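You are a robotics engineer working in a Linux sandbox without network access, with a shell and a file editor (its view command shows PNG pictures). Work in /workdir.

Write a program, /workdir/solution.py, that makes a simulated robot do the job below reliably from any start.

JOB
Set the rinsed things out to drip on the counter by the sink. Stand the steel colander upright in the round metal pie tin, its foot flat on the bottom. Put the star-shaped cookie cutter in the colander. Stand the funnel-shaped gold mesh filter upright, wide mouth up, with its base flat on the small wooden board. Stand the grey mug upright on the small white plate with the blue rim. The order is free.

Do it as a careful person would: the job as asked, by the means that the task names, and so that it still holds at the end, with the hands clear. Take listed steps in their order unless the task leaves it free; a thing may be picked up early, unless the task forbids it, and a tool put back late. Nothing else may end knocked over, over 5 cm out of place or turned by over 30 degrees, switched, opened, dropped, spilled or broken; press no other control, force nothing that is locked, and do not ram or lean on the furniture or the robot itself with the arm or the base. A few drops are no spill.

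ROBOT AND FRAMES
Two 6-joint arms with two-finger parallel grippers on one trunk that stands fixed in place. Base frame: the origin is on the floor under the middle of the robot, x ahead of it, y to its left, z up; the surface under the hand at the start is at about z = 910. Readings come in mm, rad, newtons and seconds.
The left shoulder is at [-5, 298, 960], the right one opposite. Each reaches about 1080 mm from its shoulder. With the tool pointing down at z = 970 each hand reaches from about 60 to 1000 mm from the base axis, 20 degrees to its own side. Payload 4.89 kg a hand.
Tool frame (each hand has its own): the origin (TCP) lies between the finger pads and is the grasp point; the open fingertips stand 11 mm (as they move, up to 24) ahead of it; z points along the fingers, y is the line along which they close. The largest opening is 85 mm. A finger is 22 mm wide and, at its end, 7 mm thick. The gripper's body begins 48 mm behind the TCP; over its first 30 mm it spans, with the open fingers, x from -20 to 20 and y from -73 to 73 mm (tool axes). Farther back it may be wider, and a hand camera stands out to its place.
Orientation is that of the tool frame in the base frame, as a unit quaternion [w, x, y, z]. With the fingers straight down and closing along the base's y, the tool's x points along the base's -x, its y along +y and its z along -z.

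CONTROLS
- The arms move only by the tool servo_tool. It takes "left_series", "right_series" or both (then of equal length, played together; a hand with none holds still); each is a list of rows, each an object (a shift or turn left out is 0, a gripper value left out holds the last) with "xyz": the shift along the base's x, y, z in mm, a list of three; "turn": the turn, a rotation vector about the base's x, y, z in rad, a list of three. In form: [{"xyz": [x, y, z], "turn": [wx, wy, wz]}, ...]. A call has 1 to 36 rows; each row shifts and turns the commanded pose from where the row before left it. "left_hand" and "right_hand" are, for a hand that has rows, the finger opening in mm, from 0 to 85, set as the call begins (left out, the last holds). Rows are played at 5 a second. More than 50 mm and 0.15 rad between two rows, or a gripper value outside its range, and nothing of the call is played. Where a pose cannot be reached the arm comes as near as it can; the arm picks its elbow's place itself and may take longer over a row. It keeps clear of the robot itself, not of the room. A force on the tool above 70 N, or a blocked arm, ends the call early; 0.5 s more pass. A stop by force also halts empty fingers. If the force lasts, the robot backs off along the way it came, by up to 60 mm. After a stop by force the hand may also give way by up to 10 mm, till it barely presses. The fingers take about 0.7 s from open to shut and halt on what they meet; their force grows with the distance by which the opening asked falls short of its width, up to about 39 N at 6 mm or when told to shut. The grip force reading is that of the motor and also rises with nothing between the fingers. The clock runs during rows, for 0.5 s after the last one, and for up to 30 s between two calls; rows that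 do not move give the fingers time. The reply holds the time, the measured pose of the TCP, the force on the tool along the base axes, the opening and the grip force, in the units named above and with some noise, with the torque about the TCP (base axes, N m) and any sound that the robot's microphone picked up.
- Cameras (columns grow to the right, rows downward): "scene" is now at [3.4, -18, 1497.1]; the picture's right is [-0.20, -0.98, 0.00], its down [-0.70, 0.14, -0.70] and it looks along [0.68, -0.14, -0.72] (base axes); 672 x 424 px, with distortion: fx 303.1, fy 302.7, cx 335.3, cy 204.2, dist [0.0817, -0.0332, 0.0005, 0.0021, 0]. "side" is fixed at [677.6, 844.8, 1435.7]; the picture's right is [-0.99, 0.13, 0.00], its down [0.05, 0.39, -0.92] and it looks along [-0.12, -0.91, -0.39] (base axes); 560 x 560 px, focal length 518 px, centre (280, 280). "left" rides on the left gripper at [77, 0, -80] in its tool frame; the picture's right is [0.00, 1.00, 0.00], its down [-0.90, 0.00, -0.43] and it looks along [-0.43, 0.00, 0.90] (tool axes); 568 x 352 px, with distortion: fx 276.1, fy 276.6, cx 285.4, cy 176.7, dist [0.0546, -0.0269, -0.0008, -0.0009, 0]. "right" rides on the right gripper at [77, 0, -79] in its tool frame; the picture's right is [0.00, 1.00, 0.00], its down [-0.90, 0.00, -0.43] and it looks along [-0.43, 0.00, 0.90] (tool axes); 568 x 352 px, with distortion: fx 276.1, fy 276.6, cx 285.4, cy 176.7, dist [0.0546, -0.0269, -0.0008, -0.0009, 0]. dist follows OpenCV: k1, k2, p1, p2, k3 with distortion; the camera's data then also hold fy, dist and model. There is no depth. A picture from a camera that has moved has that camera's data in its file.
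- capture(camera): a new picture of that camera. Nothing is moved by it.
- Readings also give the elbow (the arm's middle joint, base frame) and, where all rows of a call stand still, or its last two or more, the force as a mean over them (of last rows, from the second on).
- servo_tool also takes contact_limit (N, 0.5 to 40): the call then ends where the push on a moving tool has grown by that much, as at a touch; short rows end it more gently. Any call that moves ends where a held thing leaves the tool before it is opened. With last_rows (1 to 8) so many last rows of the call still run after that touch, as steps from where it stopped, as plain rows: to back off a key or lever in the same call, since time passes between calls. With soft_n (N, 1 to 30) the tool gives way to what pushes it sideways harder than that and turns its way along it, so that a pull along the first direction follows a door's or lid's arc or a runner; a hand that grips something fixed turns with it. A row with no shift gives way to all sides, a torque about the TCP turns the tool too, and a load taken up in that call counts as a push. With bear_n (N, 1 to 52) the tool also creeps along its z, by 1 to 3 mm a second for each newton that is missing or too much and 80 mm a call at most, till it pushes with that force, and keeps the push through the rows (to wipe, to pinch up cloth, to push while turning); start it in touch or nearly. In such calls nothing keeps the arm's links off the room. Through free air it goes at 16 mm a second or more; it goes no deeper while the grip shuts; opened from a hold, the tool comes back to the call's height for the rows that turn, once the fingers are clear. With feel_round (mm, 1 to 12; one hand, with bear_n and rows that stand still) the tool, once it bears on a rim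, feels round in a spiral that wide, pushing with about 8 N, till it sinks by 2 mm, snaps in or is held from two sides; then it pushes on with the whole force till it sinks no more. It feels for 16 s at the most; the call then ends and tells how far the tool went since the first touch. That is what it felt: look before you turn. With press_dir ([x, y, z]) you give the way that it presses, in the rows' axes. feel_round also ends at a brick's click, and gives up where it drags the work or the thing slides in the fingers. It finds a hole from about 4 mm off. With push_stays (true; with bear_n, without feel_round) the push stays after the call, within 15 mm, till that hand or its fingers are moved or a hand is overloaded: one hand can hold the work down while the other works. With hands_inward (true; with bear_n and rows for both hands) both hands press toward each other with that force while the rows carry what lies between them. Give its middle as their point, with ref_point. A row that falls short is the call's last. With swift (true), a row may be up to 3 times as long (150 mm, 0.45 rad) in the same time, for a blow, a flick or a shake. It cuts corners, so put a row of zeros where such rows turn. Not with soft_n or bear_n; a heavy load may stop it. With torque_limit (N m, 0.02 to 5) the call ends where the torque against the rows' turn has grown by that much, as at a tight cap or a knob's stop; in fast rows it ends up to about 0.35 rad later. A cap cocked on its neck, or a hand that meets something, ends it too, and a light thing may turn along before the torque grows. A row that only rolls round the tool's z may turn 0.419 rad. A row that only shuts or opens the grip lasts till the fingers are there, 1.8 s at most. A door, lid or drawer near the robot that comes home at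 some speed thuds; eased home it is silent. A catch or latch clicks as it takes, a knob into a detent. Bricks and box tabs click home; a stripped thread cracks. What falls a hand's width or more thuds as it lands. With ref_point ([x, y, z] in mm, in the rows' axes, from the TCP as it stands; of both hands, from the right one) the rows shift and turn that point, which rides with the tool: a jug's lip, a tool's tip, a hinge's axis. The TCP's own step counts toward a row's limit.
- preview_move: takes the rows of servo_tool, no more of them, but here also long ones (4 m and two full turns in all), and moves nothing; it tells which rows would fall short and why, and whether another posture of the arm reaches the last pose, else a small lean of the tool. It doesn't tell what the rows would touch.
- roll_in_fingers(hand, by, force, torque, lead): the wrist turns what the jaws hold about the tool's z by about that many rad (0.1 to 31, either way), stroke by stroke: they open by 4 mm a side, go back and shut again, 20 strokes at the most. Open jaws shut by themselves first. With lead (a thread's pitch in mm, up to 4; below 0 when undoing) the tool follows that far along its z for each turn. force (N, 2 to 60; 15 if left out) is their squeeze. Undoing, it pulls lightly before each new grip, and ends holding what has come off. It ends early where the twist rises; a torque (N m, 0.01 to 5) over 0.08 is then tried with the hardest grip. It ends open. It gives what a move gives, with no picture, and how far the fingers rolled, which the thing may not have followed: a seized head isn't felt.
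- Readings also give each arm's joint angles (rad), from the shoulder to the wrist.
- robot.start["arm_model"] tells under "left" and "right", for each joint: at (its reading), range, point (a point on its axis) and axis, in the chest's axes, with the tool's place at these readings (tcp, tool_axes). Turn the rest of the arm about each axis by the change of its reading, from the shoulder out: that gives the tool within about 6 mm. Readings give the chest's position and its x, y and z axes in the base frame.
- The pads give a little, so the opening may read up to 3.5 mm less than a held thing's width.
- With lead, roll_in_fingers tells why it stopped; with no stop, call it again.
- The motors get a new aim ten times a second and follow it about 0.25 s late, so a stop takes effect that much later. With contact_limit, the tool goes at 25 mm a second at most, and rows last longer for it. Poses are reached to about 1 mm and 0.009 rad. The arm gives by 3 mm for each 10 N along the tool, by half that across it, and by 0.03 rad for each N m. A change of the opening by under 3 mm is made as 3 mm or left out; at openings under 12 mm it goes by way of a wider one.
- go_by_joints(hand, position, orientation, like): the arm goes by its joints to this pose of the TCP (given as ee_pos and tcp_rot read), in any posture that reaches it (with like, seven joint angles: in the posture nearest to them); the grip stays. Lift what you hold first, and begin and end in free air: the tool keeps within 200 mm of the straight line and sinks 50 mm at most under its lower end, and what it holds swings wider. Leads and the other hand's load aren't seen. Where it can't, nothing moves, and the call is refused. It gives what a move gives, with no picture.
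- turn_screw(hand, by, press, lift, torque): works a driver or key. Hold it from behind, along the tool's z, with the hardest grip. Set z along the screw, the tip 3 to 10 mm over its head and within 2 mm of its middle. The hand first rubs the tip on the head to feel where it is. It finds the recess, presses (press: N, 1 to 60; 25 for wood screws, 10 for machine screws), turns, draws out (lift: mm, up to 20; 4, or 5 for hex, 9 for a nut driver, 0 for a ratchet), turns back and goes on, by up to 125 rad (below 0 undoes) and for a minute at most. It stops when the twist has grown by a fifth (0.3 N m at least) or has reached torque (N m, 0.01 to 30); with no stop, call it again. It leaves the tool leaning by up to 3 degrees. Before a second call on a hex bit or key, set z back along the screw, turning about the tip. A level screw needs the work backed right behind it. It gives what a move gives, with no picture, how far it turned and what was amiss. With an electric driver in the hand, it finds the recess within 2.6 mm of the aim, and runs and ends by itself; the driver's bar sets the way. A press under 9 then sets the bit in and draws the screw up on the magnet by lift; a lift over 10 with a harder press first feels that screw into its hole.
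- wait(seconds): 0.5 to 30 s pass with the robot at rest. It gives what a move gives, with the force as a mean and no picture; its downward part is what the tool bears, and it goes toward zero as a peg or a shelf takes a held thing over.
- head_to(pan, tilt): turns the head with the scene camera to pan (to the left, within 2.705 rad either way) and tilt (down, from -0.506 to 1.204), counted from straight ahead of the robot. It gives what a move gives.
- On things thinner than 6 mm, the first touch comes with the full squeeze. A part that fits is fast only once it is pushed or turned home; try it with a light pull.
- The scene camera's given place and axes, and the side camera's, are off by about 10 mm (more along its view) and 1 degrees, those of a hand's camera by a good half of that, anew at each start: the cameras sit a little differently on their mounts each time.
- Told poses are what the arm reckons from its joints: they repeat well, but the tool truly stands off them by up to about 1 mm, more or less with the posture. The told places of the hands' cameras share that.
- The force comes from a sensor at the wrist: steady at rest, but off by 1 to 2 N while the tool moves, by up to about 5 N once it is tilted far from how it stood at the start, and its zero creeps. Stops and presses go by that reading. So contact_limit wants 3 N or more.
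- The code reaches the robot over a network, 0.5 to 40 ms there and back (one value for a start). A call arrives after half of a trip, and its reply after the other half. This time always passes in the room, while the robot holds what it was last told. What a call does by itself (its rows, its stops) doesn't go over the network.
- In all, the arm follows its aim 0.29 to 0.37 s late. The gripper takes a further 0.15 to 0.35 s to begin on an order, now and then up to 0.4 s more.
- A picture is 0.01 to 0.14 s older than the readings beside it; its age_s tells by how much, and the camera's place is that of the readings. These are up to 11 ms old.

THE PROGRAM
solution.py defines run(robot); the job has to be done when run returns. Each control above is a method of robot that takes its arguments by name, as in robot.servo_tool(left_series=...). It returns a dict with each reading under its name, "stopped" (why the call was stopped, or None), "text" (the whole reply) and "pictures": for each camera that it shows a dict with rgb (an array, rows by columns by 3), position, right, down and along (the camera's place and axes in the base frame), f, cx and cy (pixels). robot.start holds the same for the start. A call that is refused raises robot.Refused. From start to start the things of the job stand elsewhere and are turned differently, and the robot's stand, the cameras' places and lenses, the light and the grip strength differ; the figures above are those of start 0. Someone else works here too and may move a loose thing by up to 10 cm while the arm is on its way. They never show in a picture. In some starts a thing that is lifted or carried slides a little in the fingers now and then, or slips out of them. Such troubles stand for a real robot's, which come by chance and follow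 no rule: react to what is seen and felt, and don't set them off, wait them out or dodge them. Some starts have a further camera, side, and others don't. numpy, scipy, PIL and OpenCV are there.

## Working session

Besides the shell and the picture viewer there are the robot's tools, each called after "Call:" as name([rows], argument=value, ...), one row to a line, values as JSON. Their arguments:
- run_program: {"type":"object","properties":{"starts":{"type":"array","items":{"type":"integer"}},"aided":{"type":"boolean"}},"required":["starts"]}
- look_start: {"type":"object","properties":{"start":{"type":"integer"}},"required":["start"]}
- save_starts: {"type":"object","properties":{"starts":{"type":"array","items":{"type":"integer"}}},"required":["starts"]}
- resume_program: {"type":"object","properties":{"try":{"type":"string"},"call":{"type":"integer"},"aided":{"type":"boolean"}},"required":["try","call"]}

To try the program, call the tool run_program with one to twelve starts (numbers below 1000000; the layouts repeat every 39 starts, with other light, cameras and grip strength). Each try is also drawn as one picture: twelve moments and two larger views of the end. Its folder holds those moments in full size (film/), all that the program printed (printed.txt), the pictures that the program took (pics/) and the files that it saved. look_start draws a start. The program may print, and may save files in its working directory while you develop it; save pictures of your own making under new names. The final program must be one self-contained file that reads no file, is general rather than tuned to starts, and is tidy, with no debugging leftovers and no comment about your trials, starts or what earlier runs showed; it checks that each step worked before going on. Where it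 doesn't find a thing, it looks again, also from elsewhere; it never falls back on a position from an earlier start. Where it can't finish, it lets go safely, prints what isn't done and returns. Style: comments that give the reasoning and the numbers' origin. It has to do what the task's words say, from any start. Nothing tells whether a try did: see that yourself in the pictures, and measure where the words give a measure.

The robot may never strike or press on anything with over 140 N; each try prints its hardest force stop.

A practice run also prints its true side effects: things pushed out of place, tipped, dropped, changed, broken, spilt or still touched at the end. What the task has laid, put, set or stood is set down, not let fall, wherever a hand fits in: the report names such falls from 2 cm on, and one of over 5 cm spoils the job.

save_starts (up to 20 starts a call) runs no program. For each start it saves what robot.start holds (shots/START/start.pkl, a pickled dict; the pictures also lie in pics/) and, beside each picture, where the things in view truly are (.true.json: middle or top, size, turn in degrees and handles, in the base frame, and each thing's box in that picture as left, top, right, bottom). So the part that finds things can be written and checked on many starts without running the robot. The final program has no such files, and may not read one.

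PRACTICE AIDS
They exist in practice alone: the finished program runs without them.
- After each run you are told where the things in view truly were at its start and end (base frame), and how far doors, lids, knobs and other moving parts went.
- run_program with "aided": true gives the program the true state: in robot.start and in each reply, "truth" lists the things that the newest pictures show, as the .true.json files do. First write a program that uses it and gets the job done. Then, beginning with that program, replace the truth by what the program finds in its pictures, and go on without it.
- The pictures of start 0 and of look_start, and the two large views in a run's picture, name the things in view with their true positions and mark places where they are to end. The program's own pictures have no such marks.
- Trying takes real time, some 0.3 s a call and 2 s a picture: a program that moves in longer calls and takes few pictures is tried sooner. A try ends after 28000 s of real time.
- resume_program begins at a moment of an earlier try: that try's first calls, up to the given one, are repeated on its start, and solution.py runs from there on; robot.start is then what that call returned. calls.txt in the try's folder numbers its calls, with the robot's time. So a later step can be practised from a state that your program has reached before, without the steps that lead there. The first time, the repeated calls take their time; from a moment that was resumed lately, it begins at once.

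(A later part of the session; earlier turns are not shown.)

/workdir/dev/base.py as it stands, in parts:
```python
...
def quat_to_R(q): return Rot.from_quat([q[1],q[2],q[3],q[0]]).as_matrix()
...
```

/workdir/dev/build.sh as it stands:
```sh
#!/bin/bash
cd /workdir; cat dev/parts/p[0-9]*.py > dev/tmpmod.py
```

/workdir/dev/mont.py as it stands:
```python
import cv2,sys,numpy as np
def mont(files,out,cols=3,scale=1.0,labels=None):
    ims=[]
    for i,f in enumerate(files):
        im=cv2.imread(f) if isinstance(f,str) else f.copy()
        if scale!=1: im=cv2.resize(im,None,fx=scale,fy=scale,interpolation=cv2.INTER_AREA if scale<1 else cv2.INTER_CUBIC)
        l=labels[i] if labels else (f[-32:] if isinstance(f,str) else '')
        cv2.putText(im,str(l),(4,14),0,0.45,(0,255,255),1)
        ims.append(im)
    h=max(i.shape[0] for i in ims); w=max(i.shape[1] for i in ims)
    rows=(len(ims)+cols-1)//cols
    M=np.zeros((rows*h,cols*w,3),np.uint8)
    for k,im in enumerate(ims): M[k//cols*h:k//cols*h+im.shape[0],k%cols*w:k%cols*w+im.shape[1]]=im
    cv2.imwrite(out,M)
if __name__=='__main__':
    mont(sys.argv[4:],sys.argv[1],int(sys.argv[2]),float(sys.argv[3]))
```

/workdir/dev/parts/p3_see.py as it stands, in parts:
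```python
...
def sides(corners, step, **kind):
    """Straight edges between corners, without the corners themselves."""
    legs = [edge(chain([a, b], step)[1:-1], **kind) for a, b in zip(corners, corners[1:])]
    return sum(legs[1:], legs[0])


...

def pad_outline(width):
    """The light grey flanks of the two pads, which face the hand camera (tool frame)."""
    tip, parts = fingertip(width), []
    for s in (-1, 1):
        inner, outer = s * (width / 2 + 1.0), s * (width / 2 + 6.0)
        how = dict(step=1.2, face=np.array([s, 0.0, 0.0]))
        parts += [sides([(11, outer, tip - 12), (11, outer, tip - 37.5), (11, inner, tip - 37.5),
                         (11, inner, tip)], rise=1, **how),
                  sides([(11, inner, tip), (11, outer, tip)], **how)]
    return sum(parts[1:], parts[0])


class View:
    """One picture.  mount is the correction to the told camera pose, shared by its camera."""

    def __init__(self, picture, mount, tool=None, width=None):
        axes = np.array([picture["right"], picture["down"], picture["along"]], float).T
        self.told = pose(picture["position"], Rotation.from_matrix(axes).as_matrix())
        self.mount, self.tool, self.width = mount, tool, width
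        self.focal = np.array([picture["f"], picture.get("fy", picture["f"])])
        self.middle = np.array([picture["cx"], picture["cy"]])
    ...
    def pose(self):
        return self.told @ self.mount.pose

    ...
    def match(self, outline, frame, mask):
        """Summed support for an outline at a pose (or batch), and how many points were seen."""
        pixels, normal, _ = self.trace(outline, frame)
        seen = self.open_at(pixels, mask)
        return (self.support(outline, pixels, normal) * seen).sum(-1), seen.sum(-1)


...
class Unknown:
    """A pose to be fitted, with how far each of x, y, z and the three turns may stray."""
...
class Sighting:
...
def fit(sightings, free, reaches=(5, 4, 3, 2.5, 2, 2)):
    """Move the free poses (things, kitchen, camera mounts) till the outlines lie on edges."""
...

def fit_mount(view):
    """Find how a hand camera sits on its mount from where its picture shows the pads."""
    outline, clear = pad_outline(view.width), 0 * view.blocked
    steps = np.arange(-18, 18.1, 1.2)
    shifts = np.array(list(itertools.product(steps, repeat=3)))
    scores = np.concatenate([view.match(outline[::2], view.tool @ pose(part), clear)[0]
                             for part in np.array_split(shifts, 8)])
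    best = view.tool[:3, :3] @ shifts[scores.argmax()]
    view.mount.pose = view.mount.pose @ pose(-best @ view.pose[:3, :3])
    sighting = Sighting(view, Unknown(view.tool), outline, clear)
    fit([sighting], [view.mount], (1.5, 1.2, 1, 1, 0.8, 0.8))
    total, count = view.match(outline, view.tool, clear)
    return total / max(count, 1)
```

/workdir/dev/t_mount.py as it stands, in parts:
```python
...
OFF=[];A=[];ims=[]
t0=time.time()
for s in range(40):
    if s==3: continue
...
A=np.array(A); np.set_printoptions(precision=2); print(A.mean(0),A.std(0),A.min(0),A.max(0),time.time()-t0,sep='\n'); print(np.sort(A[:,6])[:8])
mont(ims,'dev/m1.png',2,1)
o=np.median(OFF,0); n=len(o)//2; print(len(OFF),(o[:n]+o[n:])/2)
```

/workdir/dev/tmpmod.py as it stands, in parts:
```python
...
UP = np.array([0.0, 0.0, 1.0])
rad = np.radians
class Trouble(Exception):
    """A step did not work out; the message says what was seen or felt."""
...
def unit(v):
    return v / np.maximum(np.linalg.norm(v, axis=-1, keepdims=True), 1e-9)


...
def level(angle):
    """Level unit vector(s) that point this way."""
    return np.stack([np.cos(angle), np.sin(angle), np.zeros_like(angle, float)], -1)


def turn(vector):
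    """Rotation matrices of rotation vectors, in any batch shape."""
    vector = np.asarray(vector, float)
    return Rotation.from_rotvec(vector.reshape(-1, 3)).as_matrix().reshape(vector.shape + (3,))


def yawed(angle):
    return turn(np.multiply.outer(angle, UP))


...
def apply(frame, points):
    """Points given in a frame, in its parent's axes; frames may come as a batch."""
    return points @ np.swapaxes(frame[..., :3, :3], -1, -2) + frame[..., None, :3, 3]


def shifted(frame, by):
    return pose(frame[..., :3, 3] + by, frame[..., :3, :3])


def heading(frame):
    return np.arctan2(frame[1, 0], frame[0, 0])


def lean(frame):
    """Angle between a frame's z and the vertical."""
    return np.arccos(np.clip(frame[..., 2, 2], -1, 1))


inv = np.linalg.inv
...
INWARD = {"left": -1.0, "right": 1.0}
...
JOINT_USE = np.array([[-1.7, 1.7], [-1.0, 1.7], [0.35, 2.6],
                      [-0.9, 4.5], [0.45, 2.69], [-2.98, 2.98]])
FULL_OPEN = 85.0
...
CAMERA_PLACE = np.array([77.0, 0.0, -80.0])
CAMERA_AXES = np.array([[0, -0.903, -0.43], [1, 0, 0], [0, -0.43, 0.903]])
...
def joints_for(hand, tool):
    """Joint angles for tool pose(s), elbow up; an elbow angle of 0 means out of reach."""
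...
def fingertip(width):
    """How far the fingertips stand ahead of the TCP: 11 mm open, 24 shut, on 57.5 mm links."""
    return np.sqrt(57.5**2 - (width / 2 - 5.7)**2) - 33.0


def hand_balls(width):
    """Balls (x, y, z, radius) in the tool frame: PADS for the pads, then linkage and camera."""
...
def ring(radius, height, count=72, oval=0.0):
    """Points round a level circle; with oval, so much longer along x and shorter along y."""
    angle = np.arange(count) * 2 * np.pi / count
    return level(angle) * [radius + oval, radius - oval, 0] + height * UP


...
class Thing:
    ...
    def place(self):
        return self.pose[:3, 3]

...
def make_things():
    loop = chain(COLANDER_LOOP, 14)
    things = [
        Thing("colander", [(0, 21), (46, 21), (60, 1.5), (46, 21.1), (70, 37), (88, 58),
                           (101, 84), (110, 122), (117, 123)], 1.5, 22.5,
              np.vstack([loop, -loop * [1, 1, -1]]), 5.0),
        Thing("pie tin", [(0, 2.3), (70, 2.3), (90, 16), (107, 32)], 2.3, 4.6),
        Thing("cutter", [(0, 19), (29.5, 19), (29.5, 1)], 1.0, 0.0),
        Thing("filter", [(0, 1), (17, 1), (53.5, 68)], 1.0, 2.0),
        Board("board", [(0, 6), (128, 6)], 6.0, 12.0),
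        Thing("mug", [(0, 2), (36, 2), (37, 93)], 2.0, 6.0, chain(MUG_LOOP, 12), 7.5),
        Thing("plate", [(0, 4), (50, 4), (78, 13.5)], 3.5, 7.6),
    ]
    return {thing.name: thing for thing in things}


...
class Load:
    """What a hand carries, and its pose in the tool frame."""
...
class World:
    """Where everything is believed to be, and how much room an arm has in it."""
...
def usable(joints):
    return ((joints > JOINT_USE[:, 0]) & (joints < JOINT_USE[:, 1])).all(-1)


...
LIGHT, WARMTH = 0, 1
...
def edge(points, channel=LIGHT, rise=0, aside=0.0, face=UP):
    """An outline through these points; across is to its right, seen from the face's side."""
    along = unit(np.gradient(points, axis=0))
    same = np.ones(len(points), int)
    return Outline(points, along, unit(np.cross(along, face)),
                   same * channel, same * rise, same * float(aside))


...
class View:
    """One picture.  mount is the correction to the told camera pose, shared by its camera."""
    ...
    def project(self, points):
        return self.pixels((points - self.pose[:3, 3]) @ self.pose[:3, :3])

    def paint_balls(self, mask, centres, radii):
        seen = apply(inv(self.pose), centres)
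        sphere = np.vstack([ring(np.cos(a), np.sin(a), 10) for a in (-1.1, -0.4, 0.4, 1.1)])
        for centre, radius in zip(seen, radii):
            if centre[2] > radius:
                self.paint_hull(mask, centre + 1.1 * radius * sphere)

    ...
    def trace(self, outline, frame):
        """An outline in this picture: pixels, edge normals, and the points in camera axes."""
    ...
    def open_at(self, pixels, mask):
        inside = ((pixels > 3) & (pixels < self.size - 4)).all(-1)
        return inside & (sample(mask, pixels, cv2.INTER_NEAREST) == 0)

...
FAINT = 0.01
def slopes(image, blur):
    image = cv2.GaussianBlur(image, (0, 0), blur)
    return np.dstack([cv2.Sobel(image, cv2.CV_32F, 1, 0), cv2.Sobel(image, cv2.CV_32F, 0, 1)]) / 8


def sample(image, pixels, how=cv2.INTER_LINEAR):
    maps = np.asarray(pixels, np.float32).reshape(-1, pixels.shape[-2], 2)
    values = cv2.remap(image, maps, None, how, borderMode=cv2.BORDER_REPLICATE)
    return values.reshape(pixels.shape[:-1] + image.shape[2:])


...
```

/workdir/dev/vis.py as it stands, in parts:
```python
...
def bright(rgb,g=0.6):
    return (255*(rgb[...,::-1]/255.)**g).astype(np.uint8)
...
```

View /workdir/dev/m1.png

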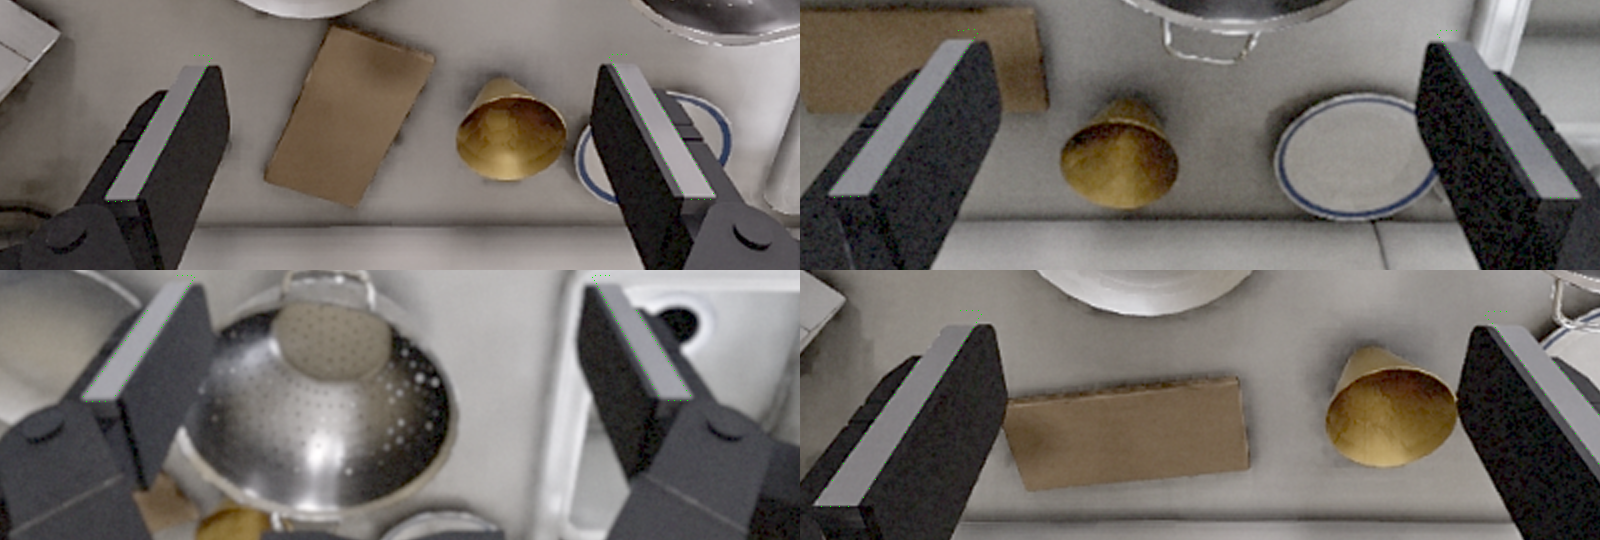

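```bash
cd /workdir; python3 - <<'E'
s=open('dev/parts/p3_see.py').read()
a=s.index('def pad_outline'); b=s.index('class View')
s=s[:a]+'''PAD_FLANK = [11.0, 1.0, 6.3, 1.0, 36.5]


def pad_outline(width):
    """The light grey flanks of the two pads, which face the hand camera (tool frame)."""
    x, near, far, front, back = PAD_FLANK
    front, back, parts = fingertip(width) - front, fingertip(width) - back, []
    for s in (-1, 1):
        inner, outer = s * (width / 2 + near), s * (width / 2 + far)
        how = dict(step=1.2, face=np.array([s, 0.0, 0.0]))
        parts += [sides([(x, outer, front - 11), (x, outer, back), (x, inner, back),
                         (x, inner, front)], rise=1, **how),
                  sides([(x, inner, front), (x, outer, front)], **how)]
    return sum(parts[1:], parts[0])


'''+s[b:]
a=s.index('def fit_mount')
s=s[:a]+'''def fit_mount(view):
    """Find how a hand camera sits on its mount from where its picture shows the pads."""
    outline, clear = pad_outline(view.width), 0 * view.blocked
    # The camera may sit 12 mm to a side and, more along its view, 24 mm ahead or back.
    sideways, ahead = np.arange(-12, 12.1, 0.8), np.arange(-24, 24.1, 1.5)
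    shifts = np.array(list(itertools.product(sideways, sideways, ahead)))
    trials = shifted(view.tool, -shifts @ view.pose[:3, :3].T)
    scores = np.concatenate([view.match(outline[::2], part, clear)[0]
                             for part in np.array_split(trials, 8)])
    view.mount.pose = view.mount.pose @ pose(shifts[scores.argmax()])
    fit([Sighting(view, Unknown(view.tool), outline, clear)], [view.mount],
        (1.5, 1.5, 1.2, 1, 1, 1))
    total, count = view.match(outline, view.tool, clear)
    return total / max(count, 1)


'''
open('dev/parts/p3_see.py','w').write(s)
s=open('dev/t_mount.py').read()
s=s.replace("t0=time.time()","t0=time.time()\nif len(sys.argv)>1: M.PAD_FLANK[:]=eval(sys.argv[1])")
s=s.replace("o=np.median(OFF,0); n=len(o)//2; print(len(OFF),(o[:n]+o[n:])/2)","o=np.median(OFF,0); n=len(o)//2; o=(o[:n]+o[n:])/2; print(len(OFF),o[::3],o[-4:]); print('tool axes',M.CAMERA_AXES@A[:,:3].mean(0))")
open('dev/t_mount.py','w').write(s)
E
dev/build.sh; python3 dev/t_mount.py "[11,1.0,6.3,1.0,36.0]" & python3 dev/t_mount.py "[11,1.0,6.3,0,35.0]"; wait
```

```text
[-0.11  0.18  2.91  0.08 -0.   -0.02  0.92  2.02  0.43]
[3.14 3.08 6.92 0.08 0.12 0.16 0.06 0.34 0.13]
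[ -5.7   -5.71 -15.55  -0.09  -0.24  -0.34   0.52   1.06   0.22]
[ 7.41  7.49 16.22  0.29  0.33  0.31  0.97  2.65  0.7 ]
44.90138363838196
[0.52 0.6  0.87 0.87 0.89 0.9  0.9  0.9 ]
75 [-0.06 -0.09 -0.06 -0.06 -0.03 -0.03  0.    0.03  0.    0.    0.   -0.03  0.    0.   -0.03  0.   -0.06 -0.34  0.31] [-0.41  0.25  0.31  0.31]
tool axes [-1.41 -0.11  2.55]
[-0.12 -0.23  3.78  0.08 -0.   -0.02  0.91  2.02  0.43]
[3.14 3.09 6.85 0.08 0.12 0.16 0.06 0.34 0.13]
[ -5.69  -5.9  -14.68  -0.09  -0.24  -0.34   0.54   1.06   0.22]
[ 7.41  7.07 17.11  0.29  0.34  0.3   0.97  2.65  0.7 ]
45.1602942943573
[0.54 0.6  0.82 0.83 0.87 0.9  0.9  0.9 ]
77 [-0.06 -0.09 -0.06 -0.06 -0.03 -0.03  0.    0.03  0.    0.    0.    0.    0.    0.   -0.03  0.   -0.03 -0.31  0.31] [-0.34  0.25  0.31  0.31]
tool axes [-1.42 -0.12  3.52]
```

```bash
cd /workdir; sed -i 's/^PAD_FLANK = .*/PAD_FLANK = [11.0, 1.3, 6.6, 2.2, 37.2]/' dev/parts/p3_see.py; cat > dev/parts/p4_find.py <<'E'
class Chart:
    """Pictures laid on level planes over an area, in which outlines are searched."""

    def __init__(self, views, mask_of, frame, area, step=2.0):
        self.views, self.mask_of, self.frame, self.step = views, mask_of, frame, step
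        x, y = np.meshgrid(np.arange(*area[:2], step), np.arange(*area[2:], step))
        self.places = np.dstack([x, y, 0 * x]) @ frame[:3, :3].T + frame[:3, 3]
        self.layers = {}

    def layer(self, height, channel):
        """Summed over the views: edge directions, edge directions up to their sign, cover."""
        if (height, channel) not in self.layers:
            total = np.zeros((5,) + self.places.shape[:2], np.float32)
            for view in self.views:
                pixels = view.project(self.places + height * UP)
                seen = view.open_at(pixels, self.mask_of(view, height))
                if seen.sum() < 100:
                    continue
                zoom = np.linalg.norm(np.gradient(pixels, axis=1), axis=-1)
                image = cv2.GaussianBlur(view.channels[..., channel], (0, 0),
                                         max(0.3, 0.4 * np.median(zoom[seen])))
                x, y = np.moveaxis(slopes(sample(image, pixels), 1.0), -1, 0)
                steep = np.hypot(x, y)
                full = steep**2 + (2 * np.median(steep[seen]) + FAINT)**2
                total += seen * np.array([x * steep, y * steep, x * x - y * y, 2 * x * y, full]) / full
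            self.layers[height, channel] = total
        return self.layers[height, channel]

    def search(self, outline, ground, yaws):
        """For each place the best score of the outline, standing at that height, and its yaw."""
        rows, columns = self.places.shape[:2]
        scores = np.zeros((len(yaws), rows, columns), np.float32)
        for score, yaw in zip(scores, yaws):
            cover = np.full_like(score, 0.5 * len(outline.points))   # little seen, little trust
            across = outline.across @ yawed(yaw).T
            points = outline.points @ yawed(yaw).T + across * outline.aside[:, None]
            for (x, y, z), (u, v, _), channel, rise in zip(points, across, outline.channel,
                                                           outline.rise):
                i, j = round(y / self.step), round(x / self.step)
                if abs(i) >= rows or abs(j) >= columns:
                    continue
                into = np.s_[max(-i, 0):rows - max(i, 0), max(-j, 0):columns - max(j, 0)]
                part = self.layer(ground + round(z), channel)[
                    :, max(i, 0):rows + min(i, 0), max(j, 0):columns + min(j, 0)]
                if rise:
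                    score[into] += float(rise * u) * part[0] + float(rise * v) * part[1]
                else:
                    score[into] += float(u * u - v * v) * part[2] + float(2 * u * v) * part[3]
                cover[into] += part[4]
            score /= cover
        return scores.max(0), np.asarray(yaws)[scores.argmax(0)]

    def best(self, outline, ground, yaws, allowed=True):
        """Score and pose of the best allowed place."""
        score, yaw = self.search(outline, ground, yaws)
        score = np.where(allowed, score, -1)
        cell = np.unravel_index(score.argmax(), score.shape)
        return score[cell], pose(self.places[cell] + ground * UP,
                                 self.frame[:3, :3] @ yawed(yaw[cell]))


def line(*corners, step=20, **kind):
    return sides(corners, step, **kind)


def star(height, outer=30.4, inner=14.0):
    angles = np.arange(11) * np.pi / 5
    return level(angles) * np.where(np.arange(11) % 2, inner, outer)[:, None] + height * UP


KITCHEN_OUTLINE = (line((-8, 0, 910), (-8, 1500, 910), step=40) + line((-250, -8, 910), (-8, -8, 910))
                   + line((50, 1500, 910), (50, 770, 910), (585, 770, 910), rise=-1)
                   + line((95, 1165, 921), (95, 812, 921), (467, 812, 921), (467, 1165, 921), (95, 1165, 921)))
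BOARD_CORNERS = np.array([(60, 120, 12), (-60, 120, 12), (-60, -120, 12), (60, -120, 12), (60, 120, 12)])
OUTLINES = {
    "colander": edge(ring(118, 124)) + edge(ring(110, 124)),
    "filter": edge(ring(54.7, 69, 48), WARMTH, -1) + edge(ring(54.7, 69, 48)),
    "mug": edge(ring(39, 95, 36)) + edge(ring(35, 95, 36)),
    "plate": edge(ring(79, 16, 48), WARMTH, 1) + edge(ring(71, 16, 48), WARMTH, -1),
    "pie tin": edge(ring(107.3, 34, oval=2.7)),
    "board": sides(BOARD_CORNERS, 10, channel=WARMTH, rise=-1),
    "cutter": sides(star(20), 4),
}
YAWS = {"pie tin": rad(np.arange(0, 180, 30)), "board": rad(np.arange(0, 180, 3)), "cutter": rad(np.arange(0, 72, 8))}


E
dev/build.sh; cat > dev/common.py <<'E'
from vis import *
from base import quat_to_R
import tmpmod as M, time, os
np.set_printoptions(precision=1,suppress=True,linewidth=200)
NAME={'colander':'colander','pie tin':'pie tin','star cookie cutter':'cutter','mesh filter cone':'filter','small board':'board','grey mug':'mug','side plate':'plate'}
def true_pose(t):
    c=np.array(t['centre'],float); y=np.radians(t['yaw']); n=NAME[t['name']]
    if n=='mug':
        h=np.array(t['handles'][0])-c; y=np.arctan2(h[1],h[0]); c=c-19.5*M.level(y)
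    c[2]=t['foot_top_z'][0]
    return M.pose(c,M.yawed(y))
def start_truth(s):
    T={}
    for f in glob.glob(f'/workdir/shots/{s}/pics/*.true.json'):
        for t in json.load(open(f))['things']:
            if t['name'] in NAME: T[NAME[t['name']]]=true_pose(t)
    return T
def start_views(s):
    st=pickle.load(open(f'/workdir/shots/{s}/start.pkl','rb')); V=[]
    cache=f'/workdir/dev/cache/m{s}.pkl'; C=pickle.load(open(cache,'rb')) if os.path.exists(cache) else {}
    for h in ('left','right'):
        m=M.Unknown(np.eye(4),(3,3,7,.011,.011,.011))
        v=M.View(st['pictures'][h],m,M.pose(st[h+'_ee_pos'],quat_to_R(st[h+'_tcp_rot'])),st[h+'_width'])
        if h in C: m.pose=C[h]
        else: M.fit_mount(v); C[h]=m.pose
        b=M.hand_balls(v.width); b=b[b[:,0]<40]; v.paint_balls(v.blocked,M.apply(v.tool,b[:,:3]),b[:,3]); v.blocked=cv2.dilate(v.blocked,np.ones((9,9)))
        v.rgb=st['pictures'][h]['rgb']; V.append(v)
    os.makedirs('/workdir/dev/cache',exist_ok=True); pickle.dump(C,open(cache,'wb'))
    return V
def draw(im,v,o,T,s=1,col=(0,255,0),mask=None):
    px=v.trace(o,T)[0]
    if mask is not None: px=px[v.open_at(px,mask)]
    for u in px: cv2.circle(im,(int((u[0]+.5)*s),int((u[1]+.5)*s)),0 if s<2 else 1,col,-1)
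E
cat > dev/t_kit.py <<'E'
from common import *
out={};ims=[]
for s in range(40):
    if s==3: continue
    V=start_views(s); t0=time.time()
    ch=M.Chart(V,lambda v,h:v.blocked,np.eye(4),(0,1100,-1300,1200),4.0)
    sc,T=ch.best(M.KITCHEN_OUTLINE,0,np.radians(np.arange(-6,6.1,1)))
    k=M.Unknown(T,(8,8,0,0,0,.02)); M.fit([M.Sighting(v,k,M.KITCHEN_OUTLINE,v.blocked) for v in V],[k])
    print(s,'%.2f'%sc,k.pose[:2,3]-[322,-604],'%.1f'%np.degrees(M.heading(k.pose)),end=' | ' if s%4 else '\n'); out[s]=k.pose
    if s in (0,28,37):
        for v in V:
            im=bright(v.rgb).copy(); im[v.blocked>0,2]//=2; draw(im,v,M.KITCHEN_OUTLINE,k.pose); ims.append(im)
pickle.dump(out,open('dev/kit.pkl','wb')); mont(ims[::2]+ims[1::2],'dev/m1.png',3,1); print(time.time()-t0)
E
python3 dev/t_kit.py
```

```text
0 0.27 [16.4 -7. ] 0.9
1 0.27 [57.1  2.2] 0.1 | 2 0.25 [56.9  3.9] -0.1 | 4 0.28 [-10.1 -52. ] -0.6
5 0.30 [ 60.  -56.4] 0.5 | 6 0.34 [57.5  4.9] 0.0 | 7 0.26 [ -7.8 -15.2] -0.5 | 8 0.23 [ -1.3 387.4] -0.0
9 0.26 [-28.8  -7.5] 1.0 | 10 0.29 [7.8 0.4] 0.3 | 11 0.32 [0.9 4.6] 0.3 | 12 0.33 [-10.   4.] -0.6
13 0.27 [  0.5 -51.1] 0.0 | 14 0.34 [  58.1 -153.5] 0.0 | 15 0.28 [60.8 -3. ] 0.4 | 16 0.30 [19.9 -0.2] 1.3
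17 0.30 [ 101.1 -245.1] -0.0 | 18 0.25 [14.1  4.6] 0.3 | 19 0.25 [-34.3  -2.3] 1.0 | 20 0.29 [  51.  -154.8] 0.3
21 0.30 [ 6.5 -2.6] 0.5 | 22 0.31 [18.5 -7.3] 1.1 | 23 0.25 [ -6.9 -49.2] -0.4 | 24 0.27 [11.8 -4.9] 1.0
25 0.26 [3.2 0.8] 0.2 | 26 0.29 [ 17.8 -59.3] 1.0 | 27 0.29 [ 63.4 -54.4] 0.8 | 28 0.31 [ 163.6 -452.4] 0.9
29 0.30 [ 108.5 -105.5] -0.1 | 30 0.31 [57.7  0.9] -0.1 | 31 0.30 [53.9 -0.6] 0.2 | 32 0.24 [-42.3  -0.7] 0.7
33 0.30 [ 16.7 -56.6] 0.9 | 34 0.26 [-60.4  -0.7] -0.7 | 35 0.24 [19.1 -3.1] 1.2 | 36 0.27 [-36.8  -3.1] 0.8
37 0.28 [67.1 -5.9] 1.2 | 38 0.29 [17.4 -1.3] 1.3 | 39 0.26 [2.5 0.6] 0.0 | 0.3982353210449219
```

View /workdir/dev/m1.png

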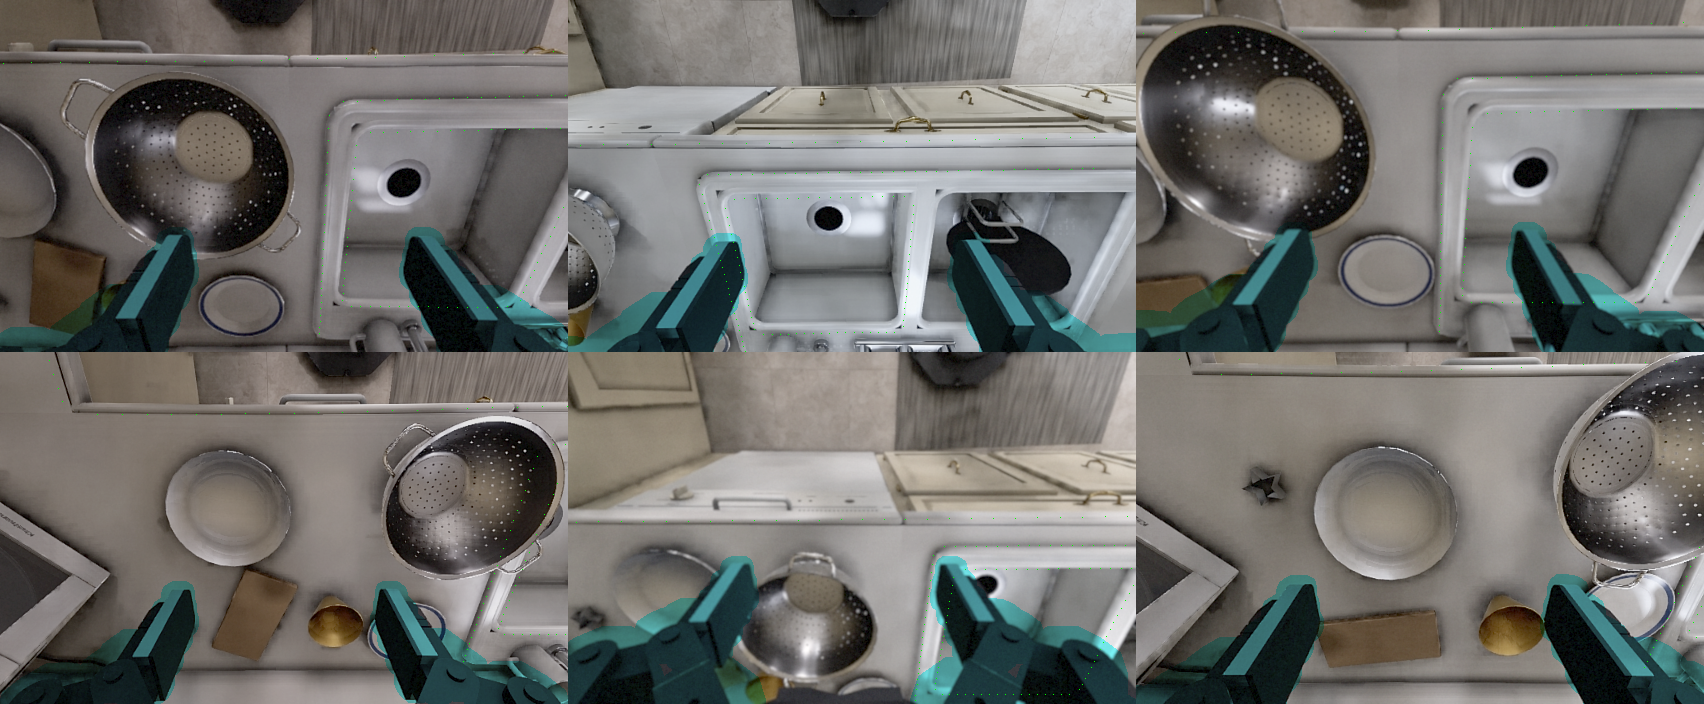

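```bash
cd /workdir; cat > dev/parts/p5_plan.py <<'E'
# ---------------------------------------------------------------- planning

SAFE_GAP = 10.0              # on top of the ample balls; the kitchen is placed to about 3 mm
TIGHT_GAP = 4.0              # the least that is accepted where a thing is taken or set down
JOINT_MM = np.array([750, 750, 480, 300, 260, 110.0])   # how far the hand moves for a rad
STANCE_MM = np.array([1, 1, 1, 300.0])                  # the same for x, y, z and yaw of a load
BACK_OFF = 62.0              # the fingers enter and leave a grip along this length
dice = np.random.default_rng(0)


def find_path(start, goal, room_of, scale, stray, toll=lambda states: 1.0):
    """A short chain of straight legs with room along it, through random waypoints if need be."""
    end_gaps = room_of(np.array([start, goal]))

    def clear(a, b):
        states = np.linspace(a, b, int(np.linalg.norm((b - a) * scale) / 12) + 2)
        # Ends may be tight; the gap asked for grows with the distance from them.
        asked = [gap - 1.5 + 0.08 * np.linalg.norm((states - end) * scale, axis=-1)
                 for gap, end in zip(np.nan_to_num(end_gaps, neginf=SAFE_GAP), (start, goal))]
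        asked = np.minimum(np.minimum(*asked), SAFE_GAP)
        return all((room_of(states[part]) >= asked[part]).all()
                   for part in (np.s_[3::4], np.s_[:]) if len(states[part]))

    for count in (0, 120, 500):
        share = dice.choice([0, 1, 0.25, 0.5, 0.75], (count, 1))
        size = dice.choice([0.3, 0.6, 1, 1.8], (count, 1))
        nodes = start + share * (goal - start) + size * stray * dice.normal(size=(count, len(start)))
        nodes = np.vstack([start, goal, nodes[room_of(nodes) > SAFE_GAP] if count else nodes])
        tolls = sum(toll(nodes[:, None] + s * (nodes - nodes[:, None])) for s in (.1, .3, .5, .7, .9))
        cost = cdist(nodes * scale, nodes * scale) * tolls / 5 + 40
        if count == 0 and np.max(tolls) > 9:
            continue                                   # a dear straight way: compare with others
        checked = set()
        for _ in range(400):
            length, before = dijkstra(cost, indices=0, return_predecessors=True)
            if not np.isfinite(length[1]):
                break
            route = [1]
            while route[0]:
                route.insert(0, before[route[0]])
            for leg in zip(route, route[1:]):
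                if leg not in checked and not clear(*nodes[list(leg)]):
                    cost[leg] = cost[leg[::-1]] = np.inf
                    break
                checked.add(leg)
            else:
                return nodes[route]
    raise Trouble("no clear way")


def stance_pose(stance):
    return pose(stance[..., :3], yawed(stance[..., 3]))


@dataclass
class Grip:
    tool: np.ndarray         # in the thing's frame
    opening: float           # on the way in and out
    closed: float            # about what the fingers will read
    awkward: float           # a cost, in mm of gap that it would be worth to avoid it


def rim_grips(thing, radius, wall_lean, depth, thickness, opening, slants):
    """Pinches of the wall at the rim, one finger inside.

    The fingers lie along the wall, which leans out by wall_lean, and may slant within
    its plane: that is how the wrist gets low enough for the wall cabinet.
    """
    grips = []
    for angle, slant, flip in itertools.product(rad(np.arange(0, 360, 15)), rad(slants), (1, -1)):
        out, round_ = level(angle), level(angle + np.pi / 2)
        down = -np.sin(wall_lean) * out - np.cos(wall_lean) * UP
        y = flip * (np.cos(wall_lean) * out - np.sin(wall_lean) * UP)
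        z = np.cos(slant) * down + np.sin(slant) * round_
        # The links 39.5 mm behind the tips are 39 mm wide and must stay 4 mm above the rim.
        sunk = min(depth, 39.5 - (4 + 19.5 * abs(np.sin(slant))) / np.cos(slant))
        # Flat pads bridge the curved wall over this chord; its middle goes on the angle.
        first, last = -11 / np.cos(slant), sunk * abs(np.sin(slant)) + 11 * np.cos(slant)
        bow = (last - first)**2 / (8 * radius)
        crossing = ((radius - bow / 2) * out + thing.height * UP
                    - np.sign(slant) * (first + last) / 2 * round_)
        if len(thing.handles) and cdist([crossing], thing.handles).min() < 36:
            continue
        tool = pose(crossing + (sunk - fingertip(thickness)) * z, np.c_[np.cross(y, z), y, z])
        grips.append(Grip(tool, opening, thickness + bow, 10 * abs(slant) ** 2))
    return grips


def star_grips():
    """One pad on a point of the star and one in the notch opposite, 3 mm over the counter."""
    grips = []
    for point, slant, flip in itertools.product(range(5), rad([0, 15, -15, 30, -30]), (1, -1)):
        out = level(point * 2 * np.pi / 5)
        y, z = flip * out, np.sin(slant) * np.cross(UP, out) - np.cos(slant) * UP
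        tip = 4 * out + (3 + 11 * abs(np.sin(slant))) * UP + 5 * z * [1, 1, 0]
        grips.append(Grip(pose(tip - fingertip(52) * z, np.c_[np.cross(y, z), y, z]),
                          76.0, 52.0, 10 * slant**2))
    return grips


def grips_for(thing):
    if thing.name == "cutter":
        return star_grips()
    if thing.name == "colander":
        return rim_grips(thing, 114.0, rad(COL_LEAN), 30.0, 6.0, 44.0, [0, 15, -15])
    if thing.name == "filter":
        return rim_grips(thing, 54.0, rad(28), 27.0, 2.0, 30.0, [0, 20, -20, 32, -32, 42, -42])
    return rim_grips(thing, 37.0, 0.0, 27.0, 4.0, 34.0, [0, 25, -25, 35, -35, 41, -41, 47, -47])


COL_LEAN = 24


def backed(tool, by=BACK_OFF):
    return tool @ pose([0, 0, -by])


def seat(target):
    """Where the foot of a thing goes, and how far above that it clears the target's rim."""
    return target.place + target.floor * UP, target.height - target.floor + 13


def least_room(world, hand, tools, width, **how):
    """The room at tool poses of any batch shape; those out of reach are not worked out."""
    joints = joints_for(hand, tools)
    room, within = np.full(joints.shape[:-1], -np.inf), usable(joints)
    if within.any():
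        room[within] = np.concatenate([world.room(hand, part, width, alone=True, **how) for part in
                                       np.array_split(joints[within], within.sum() // 300 + 1)])
    return room


def room_to_take(world, hand, thing, grips):
    tools = thing.pose @ np.array([grip.tool for grip in grips])
    way_in = np.array([backed(tools, by) for by in (0, 20, BACK_OFF)])
    return np.minimum(least_room(world, hand, way_in, grips[0].opening, at=[thing.name]).min(0),
                      least_room(world, hand, shifted(tools, LIFT * UP), grips[0].opening,
                                 at=[thing.name]))


LIFT = 20.0                  # low, so that a thing that slips out lands on its foot


def ways_to_set(world, hand, load, grip, start, target):
    """Yaws in which a load can be set on the target, from its stance at start, with their room."""
    foot, clearance = seat(target)
    yaws = start[3] + rad(np.arange(-180, 181, 15))
    stances = np.c_[np.tile(foot, (len(yaws), 1)), yaws]
    tools = stance_pose(stances) @ inv(load.in_hand)
    at = [target.name, load.thing.name]
    room = least_room(world, hand, np.array([shifted(tools, share * clearance * UP)
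                                             for share in (0, 0.5, 1)]),
                      grip.closed, load=load, at=at).min(0)
    if room.max() > 0:
        room = np.minimum(room, least_room(world, hand, np.array([tools, backed(tools)]),
                                           grip.opening, at=at).min(0))
    # The wrist must not have to pass the end of its roll on the way.
    way = joints_for(hand, stance_pose(np.linspace(start, stances, 12)) @ inv(load.in_hand))
    room[(np.abs(np.diff(way[..., 5], axis=0)) > 2).any(0)] = -np.inf
    return stances, room, worth(room, way[-1]) - 3 * np.abs(yaws - start[3])


def worth(room, joints):
    """Room counts up to 25 mm; joints are better kept 0.3 rad inside their range."""
    spare = np.minimum(joints - JOINT_USE[:, 0], JOINT_USE[:, 1] - joints).min(-1)
    return np.minimum(room, 25) - 20 * np.maximum(0.3 - spare, 0)


@dataclass
class Plan:
    hand: str
    grip: Grip
    room: float
    worth: float


def plan_job(world, thing, target, hands=tuple(INWARD)):
    """The best hand and grip for taking a thing and setting it on the target, or None."""
    grips, plans = grips_for(thing), []
    start = np.r_[thing.place, heading(thing.pose)]
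    for hand in hands:
        room = room_to_take(world, hand, thing, grips)
        joints = joints_for(hand, thing.pose @ np.array([grip.tool for grip in grips]))
        taking = worth(room, joints) - [grip.awkward for grip in grips]
        for i in np.argsort(-taking)[:90]:
            if room[i] < TIGHT_GAP or (plans and taking[i] + 25 < max(p.worth for p in plans)):
                continue
            _, spare, setting = ways_to_set(world, hand, Load(thing, inv(grips[i].tool)),
                                            grips[i], start, target)
            setting[spare < TIGHT_GAP] = -np.inf
            if np.isfinite(setting.max()):
                plans.append(Plan(hand, grips[i], min(room[i], spare[setting.argmax()]),
                                  taking[i] + setting.max()))
    return max(plans, key=lambda plan: plan.worth, default=None)


def plan_look(world, hand, point, distance, not_from=()):
    """(worth, tool pose) of the best steep, unhindered look at a point, from about this far."""
    axes = np.array([yawed(way) @ turn([0, -tilt, 0]) @ np.diag([-1.0, 1, -1]) @ yawed(roll)
                     for tilt in rad([0, 15, 30, 45, 60])
                     for way in (rad(np.arange(0, 360, 20)) if tilt else [0.0])
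                     for roll in rad(np.arange(0, 360, 20))])
    # The point goes 7 degrees above the picture's middle, away from the fingers.
    sight = axes @ CAMERA_AXES @ unit(np.array([0, -0.12, 1]))
    axes, sight = axes[sight[:, 2] < -0.6], sight[sight[:, 2] < -0.6]
    eyes = point - distance * sight
    tools = pose(eyes - axes @ CAMERA_PLACE, axes)
    room, joints = least_room(world, hand, tools, FULL_OPEN), joints_for(hand, tools)
    travel = np.linalg.norm((joints - world.arms[hand][0]) * JOINT_MM, axis=-1)
    score = worth(room, joints) - 25 * np.arccos(-sight[:, 2]) - travel / 120
    for eye in not_from:
        score -= 30 * np.exp(-np.linalg.norm(eyes - eye, axis=-1) / 70)
    score[room < SAFE_GAP] = -np.inf
    return score.max(), tools[score.argmax()]


E
dev/build.sh; cat > dev/t_plan.py <<'E'
from common import *
kit=pickle.load(open('dev/kit.pkl','rb'))
OFF={s:np.round((k[:2,3]-[322,-604]-[8,0])/50)*50 for s,k in kit.items()}; OFF[7]=np.array([0,-400.]); OFF[8]=np.array([0,0.])
pickle.dump(OFF,open('dev/off.pkl','wb'))
def world(s):
    w=M.World(); w.kitchen=M.pose(np.r_[OFF[s]+[322,-604],0])
    for n,T in start_truth(s).items(): w.things[n].pose=T
    return w
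JOBS={'mug':'plate','filter':'board','colander':'pie tin','cutter':'colander'}
if __name__=='__main__':
  for s in eval(sys.argv[1]):
    if s==3: continue
    w=world(s); out=[]; t0=time.time()
    for stage in (0,1):
        for a,b in JOBS.items():
            if stage and a=='colander': continue
            p=M.plan_job(w,w.things[a],w.things[b])
            if p is None: out.append(f'{a[:3]} NONE'); continue
            T=w.things[a].pose@p.grip.tool
            out.append(f"{a[:3]} {p.hand[0]} r{p.room:.0f} w{p.worth:.0f} t{180-np.degrees(M.lean(T)):.0f}")
        w.things['colander'].pose=M.pose(M.seat(w.things['pie tin'])[0],w.things['colander'].pose[:3,:3]); out.append('||')
    print(s,OFF[s],' | '.join(out),'%.0fs'%(time.time()-t0),flush=True)
E
export OMP_NUM_THREADS=1 OPENBLAS_NUM_THREADS=1; python3 dev/t_plan.py "range(0,20)" > dev/o1.txt & python3 dev/t_plan.py "range(20,39)" > dev/o2.txt; wait; cat dev/o1.txt dev/o2.txt
```

```text
0 [ 0. -0.] mug NONE | fil r r25 w50 t28 | col r r29 w50 t24 | cut r r8 w30 t30 | || | mug NONE | fil r r25 w48 t34 | cut r r8 w30 t30 | || 2s
1 [50.  0.] mug l r15 w32 t41 | fil r r24 w46 t42 | col r r29 w50 t24 | cut r r24 w47 t15 | || | mug l r15 w35 t41 | fil r r24 w43 t49 | cut NONE | || 1s
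2 [50.  0.] mug l r16 w34 t35 | fil r r24 w46 t42 | col r r29 w50 t24 | cut r r24 w48 t15 | || | mug l r15 w35 t41 | fil r r24 w41 t49 | cut r r23 w47 t15 | || 2s
4 [ -0. -50.] mug r r15 w32 t47 | fil r r24 w46 t42 | col r r29 w50 t24 | cut r r24 w48 t15 | || | mug l r15 w33 t47 | fil r r24 w43 t49 | cut r r23 w46 t15 | || 2s
5 [ 50. -50.] mug l r15 w32 t47 | fil r r26 w50 t28 | col r r29 w50 t24 | cut r r8 w30 t30 | || | mug l r15 w32 t47 | fil r r26 w50 t28 | cut r r8 w29 t30 | || 2s
6 [50.  0.] mug l r15 w31 t47 | fil r r25 w49 t34 | col r r29 w50 t24 | cut r r24 w45 t15 | || | mug l r15 w33 t47 | fil r r25 w49 t34 | cut r r8 w14 t30 | || 2s
7 [   0. -400.] mug r r15 w33 t41 | fil r r25 w49 t34 | col r r29 w50 t24 | cut r r8 w30 t30 | || | mug r r15 w33 t41 | fil r r25 w47 t34 | cut r r8 w29 t30 | || 1s
8 [0. 0.] mug l r15 w33 t41 | fil r r26 w50 t28 | col l r29 w50 t24 | cut r r8 w29 t30 | || | mug l r15 w33 t41 | fil r r26 w50 t28 | cut r r8 w30 t30 | || 2s
9 [-50.  -0.] mug l r15 w33 t47 | fil r r25 w49 t34 | col r r29 w49 t28 | cut r r8 w30 t30 | || | mug l r15 w33 t47 | fil r r25 w49 t34 | cut r r8 w30 t30 | || 2s
10 [-0.  0.] mug l r14 w33 t41 | fil r r25 w48 t34 | col r r29 w49 t28 | cut r r8 w30 t30 | || | mug l r14 w33 t41 | fil r r25 w49 t34 | cut r r8 w27 t30 | || 2s
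11 [-0.  0.] mug l r15 w33 t41 | fil r r24 w44 t42 | col r r29 w50 t24 | cut r r8 w30 t30 | || | mug l r15 w33 t41 | fil r r24 w43 t49 | cut r r8 w29 t30 | || 1s
12 [-0.  0.] mug l r15 w35 t41 | fil r r26 w49 t28 | col r r29 w50 t24 | cut r r24 w48 t15 | || | mug l r15 w35 t41 | fil r r26 w50 t28 | cut r r23 w47 t15 | || 2s
13 [ -0. -50.] mug r r15 w33 t47 | fil r r24 w46 t42 | col r r29 w49 t28 | cut r r8 w30 t30 | || | mug l r15 w35 t41 | fil r r24 w43 t42 | cut r r8 w19 t30 | || 2s
14 [  50. -150.] mug r r15 w32 t41 | fil r r25 w49 t34 | col r r29 w50 t24 | cut r r24 w48 t15 | || | mug r r15 w35 t41 | fil r r25 w49 t34 | cut r r14 w36 t15 | || 2s
15 [50. -0.] mug l r15 w32 t41 | fil r r24 w45 t42 | col r r29 w49 t24 | cut r r8 w30 t30 | || | mug l r15 w35 t41 | fil r r24 w43 t49 | cut r r8 w30 t30 | || 2s
16 [ 0. -0.] mug l r15 w35 t41 | fil r r25 w49 t34 | col r r29 w50 t24 | cut r r24 w45 t15 | || | mug l r15 w35 t41 | fil r r25 w48 t34 | cut NONE | || 1s
17 [ 100. -250.] mug r r15 w32 t41 | fil r r25 w49 t34 | col r r29 w50 t24 | cut r r24 w48 t15 | || | mug r r15 w33 t47 | fil r r25 w49 t34 | cut r r6 w27 t15 | || 1s
18 [0. 0.] mug l r15 w33 t41 | fil r r24 w46 t42 | col r r29 w50 t24 | cut r r8 w29 t30 | || | mug l r15 w33 t41 | fil l r24 w44 t42 | cut r r8 w30 t30 | || 2s
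19 [-50.  -0.] mug l r15 w32 t41 | fil r r24 w46 t42 | col l r27 w49 t28 | cut r r24 w48 t15 | || | mug l r15 w33 t47 | fil r r24 w43 t49 | cut r r15 w35 t15 | || 2s
20 [  50. -150.] mug r r15 w33 t41 | fil r r26 w50 t28 | col r r29 w50 t24 | cut r r24 w48 t15 | || | mug r r15 w35 t41 | fil r r26 w50 t28 | cut r r16 w37 t15 | || 2s
21 [-0. -0.] mug l r15 w33 t41 | fil r r24 w47 t34 | col r r29 w50 t24 | cut r r24 w45 t15 | || | mug l r15 w33 t41 | fil r r25 w49 t34 | cut r r8 w11 t30 | || 1s
22 [ 0. -0.] mug l r15 w32 t41 | fil r r26 w50 t28 | col r r29 w49 t24 | cut r r8 w30 t30 | || | mug l r15 w33 t47 | fil r r25 w45 t34 | cut r r8 w30 t30 | || 3s
23 [ -0. -50.] mug l r15 w30 t47 | fil r r25 w49 t34 | col r r29 w50 t24 | cut r r24 w48 t15 | || | mug l r15 w30 t47 | fil r r25 w49 t34 | cut r r15 w34 t15 | || 2s
24 [ 0. -0.] mug l r16 w34 t35 | fil r r25 w49 t34 | col r r29 w49 t28 | cut r r8 w30 t30 | || | mug l r16 w35 t35 | fil r r25 w49 t34 | cut r r7 w25 t15 | || 3s
25 [-0.  0.] mug l r15 w32 t47 | fil r r25 w49 t34 | col r r29 w49 t28 | cut r r24 w45 t15 | || | mug l r15 w32 t47 | fil r r25 w49 t34 | cut r r23 w43 t15 | || 2s
26 [  0. -50.] mug l r14 w33 t41 | fil r r25 w49 t34 | col r r29 w49 t24 | cut r r24 w46 t15 | || | mug l r14 w33 t41 | fil r r25 w49 t34 | cut r r8 w20 t30 | || 2s
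27 [ 50. -50.] mug l r14 w30 t47 | fil r r24 w46 t42 | col r r29 w50 t24 | cut r r8 w30 t30 | || | mug l r15 w33 t47 | fil r r23 w44 t42 | cut r r8 w29 t30 | || 1s
28 [ 150. -450.] mug r r15 w33 t41 | fil r r26 w50 t28 | col r r29 w50 t24 | cut r r24 w48 t15 | || | mug r r15 w33 t41 | fil r r24 w42 t49 | cut r r23 w46 t15 | || 2s
29 [ 100. -100.] mug l r15 w32 t41 | fil r r26 w50 t28 | col r r29 w50 t24 | cut r r24 w48 t15 | || | mug l r15 w35 t41 | fil r r26 w50 t28 | cut NONE | || 1s
30 [50.  0.] mug l r15 w32 t47 | fil r r26 w50 t28 | col r r29 w50 t24 | cut r r8 w30 t30 | || | mug l r15 w33 t47 | fil r r26 w50 t28 | cut r r8 w30 t30 | || 1s
31 [50. -0.] mug l r15 w32 t41 | fil r r25 w49 t34 | col r r29 w50 t24 | cut r r24 w48 t15 | || | mug l r15 w33 t47 | fil r r25 w49 t34 | cut r r22 w46 t15 | || 2s
32 [-50.  -0.] mug r r15 w32 t47 | fil r r26 w50 t28 | col r r29 w50 t24 | cut r r24 w48 t15 | || | mug l r15 w33 t47 | fil r r24 w45 t34 | cut r r23 w46 t15 | || 2s
33 [  0. -50.] mug l r15 w33 t47 | fil r r25 w49 t34 | col r r29 w50 t24 | cut r r24 w48 t15 | || | mug l r15 w33 t47 | fil r r25 w47 t34 | cut r r23 w45 t15 | || 2s
34 [-50.  -0.] mug l r15 w32 t41 | fil r r25 w49 t34 | col l r29 w50 t24 | cut r r8 w30 t30 | || | mug l r16 w36 t35 | fil r r25 w49 t34 | cut r r8 w27 t30 | || 1s
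35 [ 0. -0.] mug l r15 w29 t47 | fil r r26 w50 t28 | col l r26 w50 t24 | cut r r24 w48 t15 | || | mug l r15 w31 t47 | fil r r24 w49 t28 | cut r r8 w15 t30 | || 1s
36 [-50.  -0.] mug l r15 w35 t41 | fil r r25 w49 t34 | col r r29 w50 t24 | cut r r24 w48 t15 | || | mug l r15 w35 t41 | fil r r25 w48 t34 | cut r r7 w12 t30 | || 2s
37 [50. -0.] mug l r16 w37 t35 | fil r r24 w46 t42 | col r r29 w50 t24 | cut r r24 w48 t15 | || | mug l r16 w37 t35 | fil r r24 w43 t49 | cut r r16 w37 t15 | || 2s
38 [ 0. -0.] mug l r16 w37 t35 | fil r r24 w44 t42 | col r r29 w50 t24 | cut r r24 w48 t15 | || | mug l r16 w37 t35 | fil r r24 w43 t49 | cut r r23 w46 t15 | || 2s
```

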